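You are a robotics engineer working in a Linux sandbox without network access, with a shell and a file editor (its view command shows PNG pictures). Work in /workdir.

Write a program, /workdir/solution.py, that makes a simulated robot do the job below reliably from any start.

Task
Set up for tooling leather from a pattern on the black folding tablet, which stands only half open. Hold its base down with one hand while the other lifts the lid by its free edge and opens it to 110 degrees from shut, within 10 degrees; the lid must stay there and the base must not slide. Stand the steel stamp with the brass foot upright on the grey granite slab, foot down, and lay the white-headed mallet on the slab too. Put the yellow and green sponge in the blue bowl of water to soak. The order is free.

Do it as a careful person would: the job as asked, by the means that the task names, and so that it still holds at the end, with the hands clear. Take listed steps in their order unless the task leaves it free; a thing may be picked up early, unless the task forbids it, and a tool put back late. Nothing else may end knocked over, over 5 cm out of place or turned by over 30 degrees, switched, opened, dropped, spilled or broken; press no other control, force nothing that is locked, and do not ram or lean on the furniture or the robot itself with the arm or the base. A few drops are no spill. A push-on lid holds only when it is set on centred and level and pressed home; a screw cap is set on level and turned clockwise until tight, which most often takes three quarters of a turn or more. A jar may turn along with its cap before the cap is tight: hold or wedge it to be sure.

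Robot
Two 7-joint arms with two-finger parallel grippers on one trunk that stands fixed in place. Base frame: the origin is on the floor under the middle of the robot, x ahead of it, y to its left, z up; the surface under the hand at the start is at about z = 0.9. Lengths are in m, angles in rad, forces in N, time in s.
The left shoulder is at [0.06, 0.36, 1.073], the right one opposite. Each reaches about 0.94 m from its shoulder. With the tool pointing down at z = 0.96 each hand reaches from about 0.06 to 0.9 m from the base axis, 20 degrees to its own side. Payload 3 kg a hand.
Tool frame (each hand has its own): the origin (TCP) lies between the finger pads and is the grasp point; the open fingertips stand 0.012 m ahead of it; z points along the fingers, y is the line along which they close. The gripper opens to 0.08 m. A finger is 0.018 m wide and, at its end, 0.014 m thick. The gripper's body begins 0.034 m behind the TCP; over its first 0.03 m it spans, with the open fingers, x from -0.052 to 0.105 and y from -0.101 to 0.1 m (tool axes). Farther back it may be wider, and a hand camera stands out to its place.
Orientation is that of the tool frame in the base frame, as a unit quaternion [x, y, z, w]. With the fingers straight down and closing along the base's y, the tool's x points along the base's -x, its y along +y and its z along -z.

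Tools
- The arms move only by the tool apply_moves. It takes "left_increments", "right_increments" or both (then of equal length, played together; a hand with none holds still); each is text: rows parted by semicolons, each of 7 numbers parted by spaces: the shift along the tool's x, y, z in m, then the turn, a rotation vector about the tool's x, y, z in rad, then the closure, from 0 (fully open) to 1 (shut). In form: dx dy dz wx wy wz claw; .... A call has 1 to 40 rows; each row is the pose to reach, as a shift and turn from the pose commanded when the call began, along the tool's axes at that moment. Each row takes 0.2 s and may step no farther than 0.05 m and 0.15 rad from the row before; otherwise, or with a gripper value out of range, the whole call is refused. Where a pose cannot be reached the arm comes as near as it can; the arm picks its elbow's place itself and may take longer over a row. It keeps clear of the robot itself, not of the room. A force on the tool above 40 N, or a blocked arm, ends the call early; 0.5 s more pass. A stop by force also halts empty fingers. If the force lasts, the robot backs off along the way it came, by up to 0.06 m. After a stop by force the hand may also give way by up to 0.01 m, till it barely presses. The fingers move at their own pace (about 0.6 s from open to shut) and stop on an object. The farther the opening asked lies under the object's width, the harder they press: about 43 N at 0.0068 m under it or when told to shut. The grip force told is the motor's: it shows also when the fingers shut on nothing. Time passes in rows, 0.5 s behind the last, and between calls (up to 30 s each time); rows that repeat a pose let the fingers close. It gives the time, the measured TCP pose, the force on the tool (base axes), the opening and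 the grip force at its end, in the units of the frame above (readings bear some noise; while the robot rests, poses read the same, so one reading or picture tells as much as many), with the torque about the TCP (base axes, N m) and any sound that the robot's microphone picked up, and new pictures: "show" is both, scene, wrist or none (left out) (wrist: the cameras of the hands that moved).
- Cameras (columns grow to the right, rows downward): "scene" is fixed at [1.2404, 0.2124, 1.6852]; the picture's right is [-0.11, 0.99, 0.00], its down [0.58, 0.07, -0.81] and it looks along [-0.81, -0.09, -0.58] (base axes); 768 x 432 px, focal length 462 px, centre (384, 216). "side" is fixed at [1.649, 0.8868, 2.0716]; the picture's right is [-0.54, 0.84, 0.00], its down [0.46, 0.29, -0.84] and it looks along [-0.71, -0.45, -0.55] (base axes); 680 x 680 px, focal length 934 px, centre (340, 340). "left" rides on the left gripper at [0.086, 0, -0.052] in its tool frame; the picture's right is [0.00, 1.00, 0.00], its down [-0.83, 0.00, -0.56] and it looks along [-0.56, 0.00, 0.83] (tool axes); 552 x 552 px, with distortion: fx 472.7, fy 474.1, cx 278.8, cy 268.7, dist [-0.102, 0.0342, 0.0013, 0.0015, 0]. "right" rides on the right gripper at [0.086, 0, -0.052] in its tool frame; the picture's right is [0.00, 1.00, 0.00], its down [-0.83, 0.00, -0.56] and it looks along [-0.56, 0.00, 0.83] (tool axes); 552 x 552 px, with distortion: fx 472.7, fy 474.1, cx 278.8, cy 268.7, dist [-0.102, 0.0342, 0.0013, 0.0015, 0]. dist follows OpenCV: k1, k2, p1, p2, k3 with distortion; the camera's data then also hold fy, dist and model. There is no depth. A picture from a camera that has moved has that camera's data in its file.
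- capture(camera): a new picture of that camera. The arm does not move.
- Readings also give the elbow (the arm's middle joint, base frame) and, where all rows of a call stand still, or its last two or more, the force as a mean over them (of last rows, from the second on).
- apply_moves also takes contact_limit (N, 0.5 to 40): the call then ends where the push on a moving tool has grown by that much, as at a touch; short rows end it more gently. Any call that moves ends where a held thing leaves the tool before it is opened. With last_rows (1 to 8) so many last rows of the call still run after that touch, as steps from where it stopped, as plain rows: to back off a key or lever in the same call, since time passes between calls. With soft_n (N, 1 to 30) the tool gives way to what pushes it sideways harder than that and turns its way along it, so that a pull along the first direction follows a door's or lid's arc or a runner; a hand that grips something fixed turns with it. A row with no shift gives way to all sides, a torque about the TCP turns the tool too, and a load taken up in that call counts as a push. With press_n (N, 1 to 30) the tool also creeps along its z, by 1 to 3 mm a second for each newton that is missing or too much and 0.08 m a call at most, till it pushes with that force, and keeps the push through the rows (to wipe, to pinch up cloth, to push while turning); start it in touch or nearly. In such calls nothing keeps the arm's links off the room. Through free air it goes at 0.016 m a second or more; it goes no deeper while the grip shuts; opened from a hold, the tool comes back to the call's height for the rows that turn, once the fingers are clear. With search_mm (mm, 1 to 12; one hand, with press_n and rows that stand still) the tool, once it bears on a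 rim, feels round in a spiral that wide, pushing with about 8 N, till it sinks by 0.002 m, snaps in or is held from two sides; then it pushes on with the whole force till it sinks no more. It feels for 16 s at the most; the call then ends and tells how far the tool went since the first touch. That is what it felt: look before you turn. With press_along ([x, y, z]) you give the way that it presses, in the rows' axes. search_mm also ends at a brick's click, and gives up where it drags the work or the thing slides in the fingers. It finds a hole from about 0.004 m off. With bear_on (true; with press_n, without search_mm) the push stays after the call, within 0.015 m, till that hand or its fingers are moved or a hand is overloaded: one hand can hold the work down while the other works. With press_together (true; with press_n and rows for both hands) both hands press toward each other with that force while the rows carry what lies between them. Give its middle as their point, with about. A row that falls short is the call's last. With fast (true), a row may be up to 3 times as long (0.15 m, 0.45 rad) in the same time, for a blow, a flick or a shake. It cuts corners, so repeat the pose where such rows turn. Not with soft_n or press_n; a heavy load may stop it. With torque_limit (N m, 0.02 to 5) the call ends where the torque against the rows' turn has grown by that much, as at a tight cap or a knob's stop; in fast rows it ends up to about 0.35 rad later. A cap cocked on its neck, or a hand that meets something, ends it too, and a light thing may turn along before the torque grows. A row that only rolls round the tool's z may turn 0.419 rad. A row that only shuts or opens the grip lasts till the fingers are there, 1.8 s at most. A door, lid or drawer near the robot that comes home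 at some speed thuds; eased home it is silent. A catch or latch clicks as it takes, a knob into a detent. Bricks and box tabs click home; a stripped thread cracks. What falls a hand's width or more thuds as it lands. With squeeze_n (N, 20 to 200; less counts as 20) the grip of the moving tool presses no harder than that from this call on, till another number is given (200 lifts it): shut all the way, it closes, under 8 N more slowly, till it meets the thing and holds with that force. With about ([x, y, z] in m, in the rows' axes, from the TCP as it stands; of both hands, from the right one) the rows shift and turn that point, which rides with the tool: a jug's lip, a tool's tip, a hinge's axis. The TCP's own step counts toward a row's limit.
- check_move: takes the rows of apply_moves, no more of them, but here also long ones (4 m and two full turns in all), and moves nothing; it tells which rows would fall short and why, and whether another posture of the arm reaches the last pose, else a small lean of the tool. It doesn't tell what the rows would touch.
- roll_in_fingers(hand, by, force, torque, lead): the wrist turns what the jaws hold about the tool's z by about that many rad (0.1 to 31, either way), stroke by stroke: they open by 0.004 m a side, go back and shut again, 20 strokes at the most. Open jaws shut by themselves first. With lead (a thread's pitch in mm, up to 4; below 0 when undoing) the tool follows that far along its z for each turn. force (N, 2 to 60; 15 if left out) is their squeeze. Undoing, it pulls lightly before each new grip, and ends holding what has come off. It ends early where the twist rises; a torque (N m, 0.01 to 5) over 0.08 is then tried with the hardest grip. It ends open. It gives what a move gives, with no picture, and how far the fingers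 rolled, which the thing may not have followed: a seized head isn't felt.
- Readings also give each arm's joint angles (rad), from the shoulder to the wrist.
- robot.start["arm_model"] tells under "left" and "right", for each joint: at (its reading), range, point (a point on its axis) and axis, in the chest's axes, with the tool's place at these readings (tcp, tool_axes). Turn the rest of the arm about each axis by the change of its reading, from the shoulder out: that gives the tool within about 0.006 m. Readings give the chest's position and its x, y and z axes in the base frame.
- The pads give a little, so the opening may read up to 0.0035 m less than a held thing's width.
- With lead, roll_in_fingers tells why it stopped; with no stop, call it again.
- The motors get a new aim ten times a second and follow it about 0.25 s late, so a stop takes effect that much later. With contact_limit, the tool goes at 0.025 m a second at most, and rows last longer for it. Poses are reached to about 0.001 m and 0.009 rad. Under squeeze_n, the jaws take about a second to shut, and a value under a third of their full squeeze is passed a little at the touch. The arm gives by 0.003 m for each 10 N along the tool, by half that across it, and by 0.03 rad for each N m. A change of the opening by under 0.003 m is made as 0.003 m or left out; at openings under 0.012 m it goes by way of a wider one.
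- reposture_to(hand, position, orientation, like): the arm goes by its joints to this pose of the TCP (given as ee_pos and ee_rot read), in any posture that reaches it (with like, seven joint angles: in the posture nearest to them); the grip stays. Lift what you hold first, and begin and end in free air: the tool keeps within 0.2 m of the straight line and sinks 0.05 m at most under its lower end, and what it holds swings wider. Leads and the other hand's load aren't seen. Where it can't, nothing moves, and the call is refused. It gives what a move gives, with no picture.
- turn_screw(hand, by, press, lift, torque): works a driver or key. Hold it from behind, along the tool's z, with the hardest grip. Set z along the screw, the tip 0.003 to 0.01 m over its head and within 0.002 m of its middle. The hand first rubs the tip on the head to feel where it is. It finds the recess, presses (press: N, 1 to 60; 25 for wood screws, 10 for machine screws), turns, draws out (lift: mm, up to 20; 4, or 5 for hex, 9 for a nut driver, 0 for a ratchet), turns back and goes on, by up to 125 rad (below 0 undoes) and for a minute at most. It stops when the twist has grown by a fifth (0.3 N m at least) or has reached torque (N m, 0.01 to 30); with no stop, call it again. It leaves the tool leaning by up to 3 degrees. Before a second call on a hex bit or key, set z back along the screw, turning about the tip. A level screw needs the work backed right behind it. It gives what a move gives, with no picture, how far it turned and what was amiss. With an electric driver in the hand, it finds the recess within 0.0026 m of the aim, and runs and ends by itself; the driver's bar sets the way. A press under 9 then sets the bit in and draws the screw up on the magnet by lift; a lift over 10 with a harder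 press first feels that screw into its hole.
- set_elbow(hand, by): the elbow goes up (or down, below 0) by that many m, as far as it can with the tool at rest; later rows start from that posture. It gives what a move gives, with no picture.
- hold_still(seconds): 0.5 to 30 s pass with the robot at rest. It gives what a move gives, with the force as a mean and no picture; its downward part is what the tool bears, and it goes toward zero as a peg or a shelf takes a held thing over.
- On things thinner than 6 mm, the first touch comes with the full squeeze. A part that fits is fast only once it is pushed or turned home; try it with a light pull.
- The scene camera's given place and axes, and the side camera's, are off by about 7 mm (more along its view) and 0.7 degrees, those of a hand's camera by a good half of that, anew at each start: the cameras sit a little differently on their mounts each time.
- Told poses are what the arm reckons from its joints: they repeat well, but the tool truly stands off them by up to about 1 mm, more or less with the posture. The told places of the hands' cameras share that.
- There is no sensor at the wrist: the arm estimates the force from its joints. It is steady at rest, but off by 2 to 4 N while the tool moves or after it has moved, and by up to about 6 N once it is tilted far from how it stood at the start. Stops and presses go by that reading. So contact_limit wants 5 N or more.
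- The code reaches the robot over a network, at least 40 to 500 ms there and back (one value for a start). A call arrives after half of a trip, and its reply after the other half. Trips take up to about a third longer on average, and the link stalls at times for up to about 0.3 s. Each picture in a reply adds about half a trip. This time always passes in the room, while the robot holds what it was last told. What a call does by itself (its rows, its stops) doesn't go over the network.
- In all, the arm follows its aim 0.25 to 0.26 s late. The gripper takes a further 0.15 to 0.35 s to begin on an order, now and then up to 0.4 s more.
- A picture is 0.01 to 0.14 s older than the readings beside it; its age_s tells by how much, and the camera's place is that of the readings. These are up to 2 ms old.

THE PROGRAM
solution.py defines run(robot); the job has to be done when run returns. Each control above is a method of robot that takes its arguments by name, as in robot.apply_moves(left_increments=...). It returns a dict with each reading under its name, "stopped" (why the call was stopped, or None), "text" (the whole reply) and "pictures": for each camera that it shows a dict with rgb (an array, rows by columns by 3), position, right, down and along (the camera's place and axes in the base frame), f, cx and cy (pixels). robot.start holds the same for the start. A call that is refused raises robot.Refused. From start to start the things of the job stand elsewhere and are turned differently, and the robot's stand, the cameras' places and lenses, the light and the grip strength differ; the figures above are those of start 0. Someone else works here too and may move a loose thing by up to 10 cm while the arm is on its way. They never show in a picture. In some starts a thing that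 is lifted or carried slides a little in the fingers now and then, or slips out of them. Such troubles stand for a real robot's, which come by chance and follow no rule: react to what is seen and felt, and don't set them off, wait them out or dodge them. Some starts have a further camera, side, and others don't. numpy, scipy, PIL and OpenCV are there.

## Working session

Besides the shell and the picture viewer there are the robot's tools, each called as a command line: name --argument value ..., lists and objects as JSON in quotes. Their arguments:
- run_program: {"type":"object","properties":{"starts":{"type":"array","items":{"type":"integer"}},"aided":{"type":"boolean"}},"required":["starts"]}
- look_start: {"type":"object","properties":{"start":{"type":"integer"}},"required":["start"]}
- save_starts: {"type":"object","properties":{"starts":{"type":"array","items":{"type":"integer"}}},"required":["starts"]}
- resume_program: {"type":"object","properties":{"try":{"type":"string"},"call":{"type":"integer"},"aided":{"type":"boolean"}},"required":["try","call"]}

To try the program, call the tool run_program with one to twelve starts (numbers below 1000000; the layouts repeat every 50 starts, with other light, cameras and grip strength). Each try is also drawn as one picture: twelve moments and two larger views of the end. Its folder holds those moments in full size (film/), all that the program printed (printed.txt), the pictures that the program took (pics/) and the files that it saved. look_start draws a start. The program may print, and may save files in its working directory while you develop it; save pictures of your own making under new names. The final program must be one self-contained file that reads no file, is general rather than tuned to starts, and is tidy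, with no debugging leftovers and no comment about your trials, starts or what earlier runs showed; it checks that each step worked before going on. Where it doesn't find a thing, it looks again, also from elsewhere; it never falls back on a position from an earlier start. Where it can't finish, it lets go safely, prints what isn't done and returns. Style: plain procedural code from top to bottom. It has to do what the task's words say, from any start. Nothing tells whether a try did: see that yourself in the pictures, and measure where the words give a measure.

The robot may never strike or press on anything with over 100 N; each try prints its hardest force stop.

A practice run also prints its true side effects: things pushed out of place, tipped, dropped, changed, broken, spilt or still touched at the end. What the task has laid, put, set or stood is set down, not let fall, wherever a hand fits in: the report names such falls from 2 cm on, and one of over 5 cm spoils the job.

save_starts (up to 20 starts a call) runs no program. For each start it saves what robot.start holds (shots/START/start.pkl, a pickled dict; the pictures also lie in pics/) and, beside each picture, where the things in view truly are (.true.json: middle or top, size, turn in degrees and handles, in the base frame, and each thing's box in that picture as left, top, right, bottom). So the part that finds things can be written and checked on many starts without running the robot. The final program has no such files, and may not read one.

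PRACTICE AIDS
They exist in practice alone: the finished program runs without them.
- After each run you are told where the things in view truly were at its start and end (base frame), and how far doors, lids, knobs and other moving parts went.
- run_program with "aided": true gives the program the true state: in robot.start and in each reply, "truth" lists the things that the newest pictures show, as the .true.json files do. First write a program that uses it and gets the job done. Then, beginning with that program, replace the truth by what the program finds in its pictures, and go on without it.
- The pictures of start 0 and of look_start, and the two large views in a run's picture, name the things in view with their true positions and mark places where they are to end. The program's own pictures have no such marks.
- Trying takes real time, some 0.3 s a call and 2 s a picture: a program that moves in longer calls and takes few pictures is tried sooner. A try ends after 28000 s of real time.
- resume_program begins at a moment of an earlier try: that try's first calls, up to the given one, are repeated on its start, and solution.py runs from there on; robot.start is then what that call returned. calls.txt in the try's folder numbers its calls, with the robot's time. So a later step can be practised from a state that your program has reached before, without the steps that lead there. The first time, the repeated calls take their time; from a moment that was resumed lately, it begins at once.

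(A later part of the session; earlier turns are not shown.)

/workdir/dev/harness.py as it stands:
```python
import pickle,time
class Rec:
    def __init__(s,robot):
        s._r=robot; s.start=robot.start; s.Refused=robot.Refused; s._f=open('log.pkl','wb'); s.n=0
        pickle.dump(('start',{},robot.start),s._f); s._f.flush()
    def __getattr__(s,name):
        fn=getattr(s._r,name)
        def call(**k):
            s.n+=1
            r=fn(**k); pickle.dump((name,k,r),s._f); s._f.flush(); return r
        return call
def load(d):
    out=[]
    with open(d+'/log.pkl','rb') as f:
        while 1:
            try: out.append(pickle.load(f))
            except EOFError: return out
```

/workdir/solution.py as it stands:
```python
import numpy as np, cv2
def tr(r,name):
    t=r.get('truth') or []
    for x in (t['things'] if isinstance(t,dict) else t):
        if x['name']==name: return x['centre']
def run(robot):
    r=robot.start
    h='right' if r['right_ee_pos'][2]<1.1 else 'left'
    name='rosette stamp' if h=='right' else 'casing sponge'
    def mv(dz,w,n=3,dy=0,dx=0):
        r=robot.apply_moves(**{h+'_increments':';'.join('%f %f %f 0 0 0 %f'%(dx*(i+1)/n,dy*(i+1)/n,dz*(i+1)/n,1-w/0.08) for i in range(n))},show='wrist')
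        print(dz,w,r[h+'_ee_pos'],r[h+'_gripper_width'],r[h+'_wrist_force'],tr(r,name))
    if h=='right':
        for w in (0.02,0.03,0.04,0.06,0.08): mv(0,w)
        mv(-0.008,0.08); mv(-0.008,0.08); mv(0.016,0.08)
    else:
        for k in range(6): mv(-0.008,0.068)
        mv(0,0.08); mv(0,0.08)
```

resume_program --try "008_start5" --call 199 --aided true

```text
start 5: the program ran to its end; ended at 478 s after 8 calls; force stops 0; side effects: none; picture: runs/010_start5/film.png
truly, at the start (base frame, m): keyboard tablet middle [0.35, -0.1, 0.913], turned -90.0 degrees; tablet lid middle [0.309, -0.1, 1.02], turned to 59.8 degrees (shut 0.0, open 126.0); rosette stamp middle [0.474, 0.077, 0.949], turned -76.0 degrees; granite tooling slab top [0.605, 0.275, 0.94], turned -90.0 degrees; tooling mallet middle [0.57, -0.141, 0.919], turned -73.0 degrees; casing sponge middle [0.307, -0.347, 0.916]; casing bowl middle [0.361, 0.141, 0.929], turned 96.0 degrees; granite tooling slab middle [0.605, 0.275, 0.92], turned -90.0 degrees; lid middle [0.925, 0.195, 1.139], turned -80.0 degrees; glass cleaner trigger middle [0.874, 0.305, 1.08], turned to -0.0 degrees (shut 0.0, open 20.0); felt buffing block middle [0.575, 0.065, 0.916], turned -15.0 degrees; alt key middle [0.41, -0.171, 0.913], slid to -0.0 (shut 0.0, open 0.002); control key middle [0.41, -0.188, 0.913], slid to -0.0 (shut 0.0, open 0.002); function key middle [0.41, -0.205, 0.913], slid to -0.0 (shut 0.0, open 0.002); command key middle [0.41, -0.152, 0.913], slid to -0.0 (shut 0.0, open 0.002); z key middle [0.392, -0.171, 0.913], slid to -0.0 (shut 0.0, open 0.002)
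truly, at the end (base frame, m): keyboard tablet middle [0.35, -0.101, 0.913], turned -89.0 degrees; tablet lid middle [0.211, -0.102, 1.028], turned to 110.7 degrees (shut 0.0, open 126.0); rosette stamp middle [0.668, 0.273, 0.989], turned -83.0 degrees; granite tooling slab top [0.605, 0.275, 0.94], turned -90.0 degrees; tooling mallet middle [0.545, 0.277, 0.959], turned -80.0 degrees; casing sponge middle [0.361, 0.141, 0.946]; casing bowl middle [0.361, 0.141, 0.929], turned 96.0 degrees; close bracket key middle [0.354, 0.004, 0.913], slid to -0.0 (shut 0.0, open 0.002); slash key middle [0.391, 0.003, 0.913], slid to -0.0 (shut 0.0, open 0.002); forward arrow key middle [0.409, 0.005, 0.913], slid to -0.0 (shut 0.0, open 0.002); delete key middle [0.336, 0.002, 0.913], slid to -0.0 (shut 0.0, open 0.002); enter key middle [0.373, -0.002, 0.913], slid to -0.0 (shut 0.0, open 0.002); lock key middle [0.32, 0.004, 0.913], slid to -0.0 (shut 0.0, open 0.002); open bracket key middle [0.355, -0.013, 0.913], slid to -0.0 (shut 0.0, open 0.002); up arrow key middle [0.391, -0.016, 0.913], slid to -0.0 (shut 0.0, open 0.002); down arrow key middle [0.409, -0.013, 0.913], slid to -0.0 (shut 0.0, open 0.002)
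truly, parts that move: tablet lid turns from 0 (shut) to 126 (open) degrees: 59.8 at the start, 59.7 to 110.7 on the way, 110.7 at the end; glass cleaner trigger turns from 0 (shut) to 20 (open) degrees: -0 at the start, -0 to -0 on the way, -0 at the end; alt key slides from 0 (shut) to 2 (open) mm: -0 at the start, -0 to -0 on the way, -0 at the end; control key slides from 0 (shut) to 2 (open) mm: -0 at the start, -0 to -0 on the way, -0 at the end; function key slides from 0 (shut) to 2 (open) mm: -0 at the start, -0 to -0 on the way, -0 at the end; command key slides from 0 (shut) to 2 (open) mm: -0 at the start, -0 to -0 on the way, -0 at the end; z key slides from 0 (shut) to 2 (open) mm: -0 at the start, -0 to -0 on the way, -0 at the end; space key slides from 0 (shut) to 2 (open) mm: -0 at the start, -0 to -0 on the way, -0 at the end
-0.008 0.068 [0.3635, 0.1427, 0.9543] 0.0679 [-0.6, -1.2, 0.6] [0.361, 0.141, 0.942]
-0.008 0.068 [0.3641, 0.1417, 0.9623] 0.0679 [-0.4, -0.7, 0.4] [0.361, 0.141, 0.941]
-0.008 0.068 [0.3654, 0.1417, 0.9707] 0.0679 [-1.3, -1.4, 0.6] [0.361, 0.141, 0.946]
-0.008 0.068 [0.3663, 0.1406, 0.9781] 0.0679 [-1.8, -1.4, 0.5] [0.361, 0.141, 0.952]
-0.008 0.068 [0.3676, 0.1412, 0.9859] 0.0679 [-1.5, -1.4, 0.0] [0.362, 0.141, 0.959]
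-0.008 0.068 [0.3684, 0.1408, 0.9931] 0.0679 [-1.1, -1.3, 0.3] [0.362, 0.141, 0.966]
0 0.08 [0.3687, 0.1408, 0.9942] 0.08 [-0.9, -1.3, 0.2] [0.361, 0.141, 0.946]
0 0.08 [0.3687, 0.1408, 0.9942] 0.08 [-0.9, -1.3, 0.2] [0.361, 0.141, 0.946]
```

```bash
cd /workdir; ls dev dev/src runs; wc -l dev/src/*.py; cat dev/build.sh dev/footer.py
```

```text
dev:
M_0.pkl
M_10.pkl
M_15.pkl
M_17.pkl
M_2.pkl
M_24.pkl
M_27.pkl
M_28.pkl
M_3.pkl
M_33.pkl
M_4.pkl
M_43.pkl
__pycache__
build.sh
built.py
cal0.py
cal1.py
cal_0.npy
cal_10.npy
cal_15.npy
cal_17.npy
cal_2.npy
cal_24.npy
cal_27.npy
cal_28.npy
cal_3.npy
cal_33.npy
cal_4.npy
cal_43.npy
col.py
col2.py
ed.py
footer.py
geo.py
geo2.py
harness.py
kin0.py
lib.py
m.png
m2.png
mont.py
o1.txt
o2.txt
scene_0.pkl
scene_10.pkl
scene_15.pkl
scene_17.pkl
scene_2.pkl
scene_24.pkl
scene_27.pkl
scene_28.pkl
scene_3.pkl
scene_33.pkl
scene_4.pkl
scene_43.pkl
show.py
src
sv.py
t1.py
t2.py
t3.py
t4.py
t5.py
table.py
tr.sh
truth.py
z1.py
z2.py
z3.py
z4.py

dev/src:
10_shapes.py
20_vision.py
30_clutter.py
40_arm.py
50_moves.py
60_carry.py
70_tablet.py
80_job.py

runs:
004_start0
005_start0
005_start10
005_start15
005_start17
005_start2
005_start24
005_start27
005_start28
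005_start3
005_start33
005_start4
005_start43
006_start0
006_start2
007_start0
007_start17
007_start2
007_start3
008_start10
008_start14
008_start15
008_start2
008_start3
008_start5
008_start6
008_start7
008_start8
008_start9
009_start8
010_start5
  114 dev/src/10_shapes.py
  304 dev/src/20_vision.py
   62 dev/src/30_clutter.py
  207 dev/src/40_arm.py
  248 dev/src/50_moves.py
  337 dev/src/60_carry.py
  117 dev/src/70_tablet.py
   85 dev/src/80_job.py
 1474 total
#!/bin/bash
cd /workdir/dev
if [ "$1" = final ]; then python - <<'P'
import glob
open('/workdir/solution.py','w').write(''.join(open(f).read() for f in sorted(glob.glob('/workdir/dev/src/*.py'))).rstrip()+'\n')
P
else cat src/*.py footer.py > ../solution.py; fi
cd ..; python -c "import solution"


# ===== DEV FOOTER =====
import sys as _sys, time as _time, pickle as _pickle, traceback as _tb
_sys.path.insert(0, '/workdir/dev')
from harness import Rec as _Rec
_log = None
_cell = {}
def _say(*a):
    print(*a, file=_log, flush=True)
def _fmt(v):
    if isinstance(v, np.ndarray):
        if v.shape == (4, 4): return 'P%s%s' % (v[:3, 3].round(4).tolist(), Rotation.from_matrix(v[:3, :3]).as_rotvec(degrees=True).round(1).tolist())
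        return str(v.round(3).tolist()) if v.size <= 7 else 'A%s' % (v.shape,)
        if 'robot' in v: return ''
        if 'name' in v: return '<%s %.2f %s%s>' % (v['name'], v.get('score', -1), _fmt(v['pose']) if 'pose' in v else '', ' L%.1f' % np.degrees(v['lid']) if 'lid' in v else '')
        return '{..}'
    if isinstance(v, (list, tuple)): return '[' + ','.join(_fmt(x) for x in v[:4]) + ']'
    if isinstance(v, float): return '%.4f' % v
    return str(v)
_depth = [0]
def _wrap(name):
    fn = globals()[name]
    def w(*a, **k):
        if a and isinstance(a[0], dict) and 'robot' in a[0]: _cell['c'] = a[0]
        c = _cell.get('c'); pad = '  ' * _depth[0]
        if name in _BIG: _say(pad + '>%s #%s t=%s' % (name, c['robot'].n, c['reading'].get('time')), *[_fmt(x) for x in a])
        _depth[0] += 1; t = _time.process_time()
        try:
            r = fn(*a, **k)
        except Exception as e:
            _say(pad + '!%s %r' % (name, e)); raise
        finally:
            _depth[0] -= 1
        extra = ''
        if name in ('feel_down', 'set_opening', 'follow'):
            h = a[1]; R = c['reading']; extra = '%s %s F%s w%s g%s' % (h[0], R[h + '_ee_pos'], R[h + '_wrist_force'], R[h + '_gripper_width'], R[h + '_grip_force'])
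        if name == 'refine' and _depth[0] and _inq[0]: return r
        if name not in _BIG or name == 'carry': _say(pad + '<%s #%s' % (name, c['robot'].n if c else ''), _fmt(r) if name not in ('look_in_hand',) else '', extra, ('cpu %.1f' % (_time.process_time() - t)) if _time.process_time() - t > 2 else '')
        return r
    if name == 'search':
        def w2(*a, **k):
            _inq[0] = True
            try: return w(*a, **k)
            finally: _inq[0] = False
        globals()[name] = w2
    else: globals()[name] = w
_inq = [False]
_BIG = [n for n in ('survey', 'transfer', 'pick', 'carry', 'set_down', 'open_lid', 'find_again', 'look_in_hand', 'travel', 'get_clear', 'inspect', 'put_aside', 'hold_base', 'swing_lid', 'let_go') if n in globals()]
for _n in _BIG + [n for n in ('search', 'refine', 'choose_transfer', 'feel_down', 'set_opening', 'follow', 'plan_opening', 'seen_in_hand', 'sponge_soaks') if n in globals()]: _wrap(_n)
_run = run
def run(robot):
    global _log
    _log = open('trace.txt', 'w')
    r = _Rec(robot)
    try:
        _run(r)
    except Exception:
        _say(_tb.format_exc()); print(_tb.format_exc()[-300:])
    finally:
        c = _cell.get('c')
        if c: _pickle.dump({k: v for k, v in c.items() if k != 'robot'}, open('cell.pkl', 'wb'))
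```

```bash
cd /workdir; cat dev/src/10_shapes.py dev/src/20_vision.py
```

```text
"""Set up for tooling leather: stamp and mallet onto the slab, sponge into the bowl, tablet open.

The hand cameras survey the table and are calibrated on their own pictures.  Simple solids are
fitted to the outlines of the things; whatever else stands there becomes a map of clutter.
Every arm motion is tried on a model of the arm against these before it is made.
"""
import cv2
import numpy as np
from scipy import ndimage
from scipy.optimize import least_squares
from scipy.spatial.transform import Rotation

HANDS = ("left", "right")
TABLE_Z = 0.9
X, Y, Z = np.eye(3)


# ---------------------------------------------------------------- geometry

def frame(position=(0, 0, 0), turn=(0, 0, 0)):
    """A 4 x 4 pose from a position and a rotation vector."""
    pose = np.eye(4)
    pose[:3, :3] = Rotation.from_rotvec(turn).as_matrix()
    pose[:3, 3] = position
    return pose


def place(pose, points):
    """Points given in the frame of a pose (or of several poses), in the outer frame."""
    return points @ np.swapaxes(pose[..., :3, :3], -1, -2) + pose[..., None, :3, 3]


def heading(pose):
    return np.arctan2(pose[1, 0], pose[0, 0])


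def ramp(value, zero, one):
    return np.clip((value - zero) / (one - zero), 0, 1)


# ---------------------------------------------------------------- the things

def part(centre, half, corner, colour, turn=(0, 0, 0), taper=1.0):
    """A prism with rounded corners along its z; taper scales its lower end."""
    angles = np.radians(np.linspace(0, 90, 6) + np.arange(4)[:, None] * 90).ravel()
    signs = np.repeat([[1, 1], [-1, 1], [-1, -1], [1, -1]], 6, axis=0)
    rim = signs * (np.array(half[:2]) - corner) + corner * np.c_[np.cos(angles), np.sin(angles)]
    points = np.r_[np.c_[rim, np.full(24, half[2])], np.c_[rim * taper, np.full(24, -half[2])]]
    return {"pose": frame(centre, turn), "half": np.array(half), "corner": corner,
            "colour": colour, "points": points}


def rod(centre, radius, length, colour, turn=(0, 0, 0), taper=1.0):
    return part(centre, (radius, radius, length / 2), radius, colour, turn, taper)


HINGE = np.array([-0.099, 0.0, 0.021])      # in the tablet's frame, whose x points to its front
LID_LENGTH = 0.229
SLAB_HALF = np.array([0.14, 0.105])
SLAB_TOP = TABLE_Z + 0.04
SPONGE_HALF = np.array([0.0465, 0.0315, 0.016])
SPONGE_SEAT = 0.017                         # how high above the table the bowl bears the sponge

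PARTS = {
    "tablet": [part((0, 0, 0.006), (0.109, 0.139, 0.006), 0.012, "black"),
               part((LID_LENGTH / 2, 0, 0), (LID_LENGTH / 2, 0.134, 0.005), 0.018, "black")],
    "slab": [part((0, 0, 0.039), (*SLAB_HALF, 0.001), 0.002, "grey"),
             part((0, 0, 0.019), (*SLAB_HALF, 0.019), 0.002, None)],
    "bowl": [rod((0, 0, 0.0285), 0.0655, 0.057, "blue", taper=0.66)],
    "sponge": [part((0, 0, 0), SPONGE_HALF, 0.009, "sponge")],
    "mallet": [rod((0, 0, 0), 0.025, 0.09, "cream", X * np.pi / 2),
               rod((0.085, 0, 0), 0.013, 0.12, "handle", Y * np.pi / 2, taper=0.7),
               rod((0.1925, 0, 0), 0.013, 0.095, "handle", Y * np.pi / 2)],
    "stamp": [rod((0, 0, 0.005), 0.0163, 0.01, "brass"),
              rod((0, 0, 0.052), 0.0075, 0.084, None),
              rod((0, 0, 0.0965), 0.009, 0.005, "white")],
}

# The ways in which each thing can rest on a level top, the usual one first.
RESTS = {
    "tablet": [frame()],
    "slab": [frame()],
    "bowl": [frame()],
    "sponge": [frame(Z * SPONGE_HALF[2]), frame(Z * SPONGE_HALF[1], X * np.pi / 2)],
    "mallet": [frame(Z * 0.025, Y * 0.053)],
    "stamp": [frame(), frame(Z * 0.017, Y * (np.pi / 2 + 0.095))],
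}


def lid_frame(angle):
    """The lid in the tablet's frame: x runs from the hinge to the free edge."""
    return frame(HINGE, -Y * angle)


def solids(thing):
    """Each part of a thing with its pose in the base frame."""
    poses = [thing["pose"]] * len(PARTS[thing["name"]])
    if thing["name"] == "tablet":
        poses[1] = thing["pose"] @ lid_frame(thing["lid"])
    return [(pose @ piece["pose"], piece) for pose, piece in zip(poses, PARTS[thing["name"]])]


def distance_to(thing, points):
    """Signed distance from points to the surface of a thing."""
    nearest = np.inf
    for pose, piece in solids(thing):
        out = np.abs((points - pose[:3, 3]) @ pose[:3, :3]) - piece["half"]
        u, v, w = out[..., 0] + piece["corner"], out[..., 1] + piece["corner"], out[..., 2]
        side = np.hypot(np.maximum(u, 0), np.maximum(v, 0)) + np.minimum(np.maximum(u, v), 0) - piece["corner"]
        nearest = np.minimum(nearest, np.hypot(np.maximum(side, 0), np.maximum(w, 0))
                             + np.minimum(np.maximum(side, w), 0))
    return nearest


# ---------------------------------------------------------------- pictures

MAP_CORNER = np.array([0.1, -0.9])
MAP_SIZE = np.array([1.0, 1.75])


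def map_points(cell, z):
    """A level grid of points over the work area."""
    xs, ys = (MAP_CORNER[k] + np.arange(int(MAP_SIZE[k] / cell)) * cell for k in (0, 1))
    return np.stack(np.broadcast_arrays(xs[:, None], ys[None, :], z), axis=-1)


def project(view, points):
    """Pixels (column, row) of points; those behind the camera fall far outside the picture."""
    local = (points - view["pose"][:3, 3]) @ view["pose"][:3, :3]
    depth = np.maximum(local[..., 2], 1e-3)
    x, y = local[..., 0] / depth, local[..., 1] / depth
    k1, k2, p1, p2, k3 = view["dist"]
    r2 = np.minimum(x * x + y * y, 1.5)
    gain = 1 + r2 * (k1 + r2 * (k2 + r2 * k3))
    return np.stack([x * gain + 2 * p1 * x * y + p2 * (r2 + 2 * x * x),
                     y * gain + p1 * (r2 + 2 * y * y) + 2 * p2 * x * y], axis=-1) * view["focal"] + view["centre"]


def sample(image, pixels):
    """Values of an image at a two-dimensional array of pixels; zero outside the picture."""
    return cv2.remap(image, np.clip(pixels, -9, 9999).astype(np.float32), None, cv2.INTER_LINEAR)


def fill_hull(mask, pixels, value):
    cv2.fillConvexPoly(mask, cv2.convexHull(np.clip(pixels, -5000, 5000).round().astype(np.int32)), value)


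def told_view(reading, hand):
    """A hand camera's picture with its place as the robot tells it."""
    picture = reading["pictures"][hand]
    axes = np.stack([picture["right"], picture["down"], picture["along"]], axis=1)
    smooth = np.log(cv2.GaussianBlur(picture["rgb"].astype(np.float32), (0, 0), 1.0) + 6)
    red, blue = smooth[..., 0] - smooth[..., 1], smooth[..., 2] - smooth[..., 1]
    return {"hand": hand, "pose": frame(picture["position"], Rotation.from_matrix(axes).as_rotvec()),
            "focal": np.array([picture["f"], picture.get("fy", picture["f"])]),
            "centre": np.array([picture["cx"], picture["cy"]]),
            "dist": picture.get("dist", np.zeros(5)), "rgb": picture["rgb"],
            "tones": np.stack([red, -blue - 0.7 * red, smooth[..., 1]], axis=-1),
            "tool": tool_pose(reading, hand), "opening": reading[hand + "_gripper_width"]}


def tool_pose(reading, hand):
    return frame(reading[hand + "_ee_pos"], Rotation.from_quat(reading[hand + "_ee_rot"]).as_rotvec())


def past_fingers(view, margin):
    """1 where the camera sees past its own fingers."""
    mask = np.ones(view["rgb"].shape[:2], np.float32)
    for side in (-1, 1):
        corners = np.array([[x, side * (view["opening"] / 2 + y), z] for x in (-0.011, 0.011)
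                            for y, z in ((-0.001, 0.013), (0.016, 0.013), (-0.001, -0.035), (0.032, -0.035))])
        fill_hull(mask, project(view, place(view["tool"], corners)), 0)
    return cv2.erode(mask, np.ones((margin, margin)))


def wood_tones(view):
    """Redness, yellowness and brightness of the pixels that look like the table's wood."""
    tones = view["tones"][::4, ::4].reshape(-1, 3)
    return tones[(tones[:, 0] > 0.18) & (np.abs(tones[:, 1]) < 0.15)]


def finish_view(view, camera):
    """The view with its camera's calibration applied and its pixels sorted by colour."""
    view = dict(view, pose=view["pose"] @ camera["offset"])
    red, yellow, light = np.moveaxis(view["tones"] - camera["wood"], -1, 0)
    wood = wood_tones(view)
    if len(wood) > 2000:
        light = view["tones"][..., 2] - np.median(wood[:, 2])
    plain = ramp(red, -0.12, -0.22) * ramp(red, -0.52, -0.42) * ramp(yellow, 0.25, 0.15)
    view["valid"] = past_fingers(view, 11)
    view["colours"] = {
        "wood": ramp(red, -0.22, -0.16) * ramp(yellow - 0.3 * np.maximum(red, 0), 0.15, 0.09) * ramp(light, 0.7, 0.5),
        "black": plain * ramp(light, 0.5, 0.1),
        "grey": plain * ramp(light, -0.7, -0.1),
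        "white": ramp(light, 0.6, 0.95) * ramp(red, -0.1, -0.18) * ramp(yellow, 0.35, 0.25),
        "cream": ramp(red, -0.12, -0.19) * ramp(yellow + 0.15 * light, 0.12, 0.19) * ramp(yellow, 0.35, 0.27),
        "soaked": ramp(red, -0.33, -0.25) * ramp(yellow, 0.08, 0.14) * ramp(yellow, 0.5, 0.4),
        "blue": ramp(red, -0.33, -0.47) * ramp(yellow, 0.45, 0.3),
        "sponge": ramp(yellow, 0.3, 0.5) * ramp(red, -0.04, -0.14),
        "brass": ramp(yellow, 0.12, 0.3) * ramp(red, -0.5, -0.4),
        "handle": ramp(yellow + 0.15 * light, 0.06, 0.2) * ramp(red, -0.22, -0.14),
    }
    view["colours"] = {name: image.astype(np.float32) for name, image in view["colours"].items()}
    return view


# ---------------------------------------------------------------- calibration

def table_features(view):
    """Features of the picture laid flat on the table: places, rays in the camera, descriptors."""
    cell = 0.0012
    pixels = project(view, map_points(cell, TABLE_Z))
    light = np.ascontiguousarray(view["tones"][..., 2])
    detail = np.clip(128 + 250 * (light - cv2.GaussianBlur(light, (0, 0), 12)), 0, 255).astype(np.uint8)
    flat = sample(detail, pixels)
    mask = cv2.erode((sample(past_fingers(view, 81), pixels) > 0.99).astype(np.uint8), np.ones((15, 15)))
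    sift = cv2.SIFT_create(1500, contrastThreshold=0.02)
    upright = {k.pt: cv2.KeyPoint(*k.pt, k.size, 0, k.response, k.octave) for k in sift.detect(flat, mask)}
    keys, descriptors = sift.compute(flat, list(upright.values()))
    if len(keys) < 2:
        return None
    places = np.array([[*(MAP_CORNER + (np.array(k.pt[::-1]) - 0.25) * cell), TABLE_Z] for k in keys])
    return places, (places - view["pose"][:3, 3]) @ view["pose"][:3, :3], descriptors


def calibrate(views):
    """Each camera's offset on its mount (such that rays to one feature meet) and its colour of wood."""
    features = [table_features(view) for view in views]
    pairs, rays = [], []
    for i, one in enumerate(features):
        for j, other in enumerate(features[:i]):
            if one is None or other is None:
                continue
            good = [a for a, b in cv2.BFMatcher().knnMatch(one[2], other[2], 2) if a.distance < 0.7 * b.distance
                    and np.linalg.norm(one[0][a.queryIdx] - other[0][a.trainIdx]) < 0.06]
            for match in good[::len(good) // 80 + 1]:
                pairs.append((i, j))
                rays.append((one[1][match.queryIdx], other[1][match.trainIdx]))
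    if len(pairs) < 150:
        return None
    pairs, rays = np.array(pairs), np.array(rays)
    told = np.array([view["pose"] for view in views])
    which = [HANDS.index(view["hand"]) for view in views]

    def misses(values):
        poses = (told @ np.array([frame(*v) for v in values.reshape(2, 2, 3)])[which])[pairs]
        ways = np.einsum("nkij,nkj->nki", poses[..., :3, :3], rays)
        across = np.cross(ways[:, 0], ways[:, 1])
        gaps = np.sum((poses[:, 1, :3, 3] - poses[:, 0, :3, 3]) * across, axis=1) / np.linalg.norm(across, axis=1)
        return np.r_[gaps, 0.07 * values]

    values = np.zeros(12)
    for scale in (0.003, 0.0007):
        values = least_squares(misses, values, loss="cauchy", f_scale=scale, x_scale=0.01).x
    if np.median(np.abs(misses(values))) > 0.0012:
        return None
    return {hand: {"offset": frame(*offset),
                   "wood": np.median(np.concatenate([wood_tones(v) for v in views if v["hand"] == hand]), axis=0)}
            for hand, offset in zip(HANDS, values.reshape(2, 2, 3))}


# ---------------------------------------------------------------- finding things

def outline(view, thing):
    """Spots on the outline of a thing in a view: per part, places on the part, pixels and normals."""
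    pieces = solids(thing)
    corners = [project(view, place(pose, piece["points"])) for pose, piece in pieces]
    if max(np.abs(pixels).max() for pixels in corners) > 5000:
        return []
    orders = [cv2.convexHull(pixels.astype(np.float32), returnPoints=False).ravel() for pixels in corners]
    hulls = [pixels[order].astype(np.float32) for pixels, order in zip(corners, orders)]
    found = []
    for k, (pose, piece) in enumerate(pieces):
        if piece["colour"] is None or len(orders[k]) < 3:
            continue
        ring = np.r_[orders[k], orders[k][0]]
        edges = np.diff(corners[k][ring], axis=0)
        run = np.r_[0, np.cumsum(np.linalg.norm(edges, axis=1))]
        count = int(np.clip(run[-1] / 5, 24, 100))
        along = (np.arange(count) + 0.5) * run[-1] / count
        spots = np.stack([np.interp(along, run, piece["points"][ring, axis]) for axis in range(3)], axis=1)
        normals = edges[np.searchsorted(run, along) - 1] @ [[0, -1], [1, 0]]
        normals /= np.linalg.norm(normals, axis=1)[:, None]
        pixels = project(view, place(pose, spots))
        free = np.array([all(cv2.pointPolygonTest(hull, (float(u), float(v)), False) < 0
                             for other, hull in enumerate(hulls) if other != k) for u, v in pixels + 2 * normals])
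        if free.any():
            found.append((k, spots[free], pixels[free], normals[free]))
    return found


def edge_profiles(view, colour, pixels, normals, reach):
    """How sharply the colour ends at each step of -reach..reach along the normals, and where that is seen."""
    line = pixels[:, None] + np.arange(-reach - 4, reach + 5)[:, None] * normals[:, None]
    profile = sample(view["colours"][colour], line)
    kernel = np.array([1, 2, 2, 2, 0, -2, -2, -2, -1]) / 7
    ends = ndimage.correlate1d(profile, kernel, axis=1)[:, 4:-4]
    seen = ndimage.minimum_filter1d(sample(view["valid"], line), 9, axis=1)[:, 4:-4] > 0.99
    return ends * seen, seen


def moved(thing, freedom, values):
    """The thing after a small motion.  A freedom is a frame and the amounts it may move and the lid turn."""
    axes, _ = freedom
    result = dict(thing, pose=axes @ frame(values[:3], values[3:6]) @ np.linalg.inv(axes) @ thing["pose"])
    if "lid" in thing:
        result["lid"] = thing["lid"] + values[6]
    return result


def on_a_top(thing):
    """The freedom of a thing that rests on something level."""
    return frame(thing["pose"][:3, 3]), np.array([0.05, 0.05, 0, 0, 0, 0.5, 0.5])


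def refine(views, thing, freedom, reaches=(0.012, 0.008, 0.005, 0.003, 0.003)):
    """Fit the outline of a thing to the colour edges in the views, and score the fit."""
    start, values = thing, np.zeros(7)
    free = np.flatnonzero(freedom[1])
    for reach_m in reaches:
        nudged = [solids(moved(start, freedom, values + 1e-4 * np.eye(7)[k])) for k in free]
        slopes, offsets, weights = [], [], []
        for view in views:
            scale = view["focal"][0] / np.linalg.norm(thing["pose"][:3, 3] - view["pose"][:3, 3])
            reach = int(reach_m * scale) + 2
            for k, spots, pixels, normals in outline(view, thing):
                ends, _ = edge_profiles(view, PARTS[thing["name"]][k]["colour"], pixels, normals, reach)
                steps = np.arange(-reach, reach + 1)
                best = np.argmax(ends * (1 - 0.4 * (steps / reach) ** 2), axis=1)
                strength = ends[np.arange(len(best)), best]
                peak = np.maximum(ends - 0.6 * strength[:, None], 0) * (np.abs(steps - steps[best, None]) < 4)
                offset = peak @ steps / (peak.sum(axis=1) + 1e-9) / scale
                offsets.append(offset)
                weights.append(ramp(strength, 0.2, 0.6) / (1 + (2.5 * offset / reach_m) ** 2))
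                slopes.append(np.stack([np.sum((project(view, place(pieces[k][0], spots)) - pixels) * normals, axis=1)
                                        for pieces in nudged], axis=1) / scale / 1e-4)
        if not slopes:
            break
        slope, offset, weight = np.concatenate(slopes), np.concatenate(offsets), np.concatenate(weights)
        prior = (0.003 / freedom[1][free]) ** 2
        values[free] += np.linalg.solve(slope.T @ (slope * weight[:, None]) + np.diag(prior),
                                        slope.T @ (weight * offset) - prior * values[free])
        thing = moved(start, freedom, values)
    return dict(thing, score=fit_score(views, thing))


def fit_score(views, thing):
    """From 0 to 1: the share of the outline, colour by colour, that lies on edges of that colour."""
    tally = {piece["colour"]: np.zeros(2) for piece in PARTS[thing["name"]] if piece["colour"]}
    for view in views:
        for k, _, pixels, normals in outline(view, thing):
            colour = PARTS[thing["name"]][k]["colour"]
            ends, seen = edge_profiles(view, colour, pixels, normals, 2)
            tally[colour] += [ramp(ends.max(axis=1), 0.1, 0.6).mean(), seen[:, 2].mean()]
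    return np.mean([hit / max(seen, 0.5) for hit, seen in tally.values()])


def colour_map(views, colour, grid):
    """The share of the views in which each point of a grid shows a colour."""
    total, count = 0, 0.3
    for view in views:
        pixels = project(view, grid)
        valid = sample(view["valid"], pixels)
        total = total + valid * sample(cv2.blur(view["colours"][colour], (3, 3)), pixels)
        count = count + valid
    return total / count


def guesses(views, name, rest, floor, near, count):
    """The poses of a thing at rest at which the views show its colours best within its footprint."""
    cell = 0.004
    upright = {"name": name, "pose": frame(Z * floor) @ rest, "lid": np.pi / 3}
    pieces = [(pose, piece) for pose, piece in solids(upright) if piece["colour"]][:1 if name == "tablet" else None]
    prints = [place(pose, piece["points"]) for pose, piece in pieces]
    maps = [colour_map(views, piece["colour"], map_points(cell, 0.7 * points[:, 2].max() + 0.3 * points[:, 2].min()))
            for points, (_, piece) in zip(prints, pieces)]
    half = int(max(np.linalg.norm(points[:, :2], axis=1).max() for points in prints) / cell) + 5
    is_round = name in ("bowl", "stamp") and rest[2, 2] > 0.9
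    turns = [0.0] if is_round else np.radians(np.arange(0, 180 if name in ("slab", "sponge") else 360, 6))
    scores = np.zeros((len(turns), *maps[0].shape), np.float32)
    for score, turn in zip(scores, turns):
        for points, colours in zip(prints, maps):
            inside = np.zeros((2 * half + 1, 2 * half + 1), np.float32)
            fill_hull(inside, place(frame(turn=Z * turn), points)[:, 1::-1] / cell + half, 1)
            around = cv2.dilate(inside, np.ones((7, 7))) - inside
            score += cv2.filter2D(colours, -1, inside / inside.sum() - around / around.sum(),
                                  borderType=cv2.BORDER_CONSTANT)
    grid = map_points(cell, floor)
    scores[:, grid[..., 0] > 0.92] = -9
    if near is not None:
        scores[:, np.linalg.norm(grid[..., :2] - near[0][:2], axis=-1) > near[1]] = -9
    poses = []
    for _ in range(count):
        t, i, j = np.unravel_index(np.argmax(scores), scores.shape)
        poses.append(frame(grid[i, j], Z * turns[t]) @ rest)
        scores[np.cos(np.array(turns) - turns[t]) > 0.7, max(i - 6, 0):i + 7, max(j - 6, 0):j + 7] = -9
    return poses


def in_sight(view, point, margin):
    pixel = project(view, point)
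    return np.all(pixel > -margin) and np.all(pixel < np.array(view["valid"].shape[::-1]) + margin)


def search(views, name, rests=(0,), floors=(TABLE_Z,), near=None, lids=(np.pi / 3,)):
    """The best fit of a thing anywhere in the views, or within near = (point, radius)."""
    best = {"name": name, "score": 0.0}
    for rest in rests:
        for floor in floors:
            for pose in guesses(views, name, RESTS[name][rest], floor, near, 4):
                seeing = [view for view in views if in_sight(view, pose[:3, 3], 60)]
                for lid in lids:
                    thing = {"name": name, "pose": pose, **({"lid": lid} if name == "tablet" else {})}
                    thing = refine(seeing, thing, on_a_top(thing))
                    best = max(best, thing, key=lambda fit: fit["score"])
    return best
```

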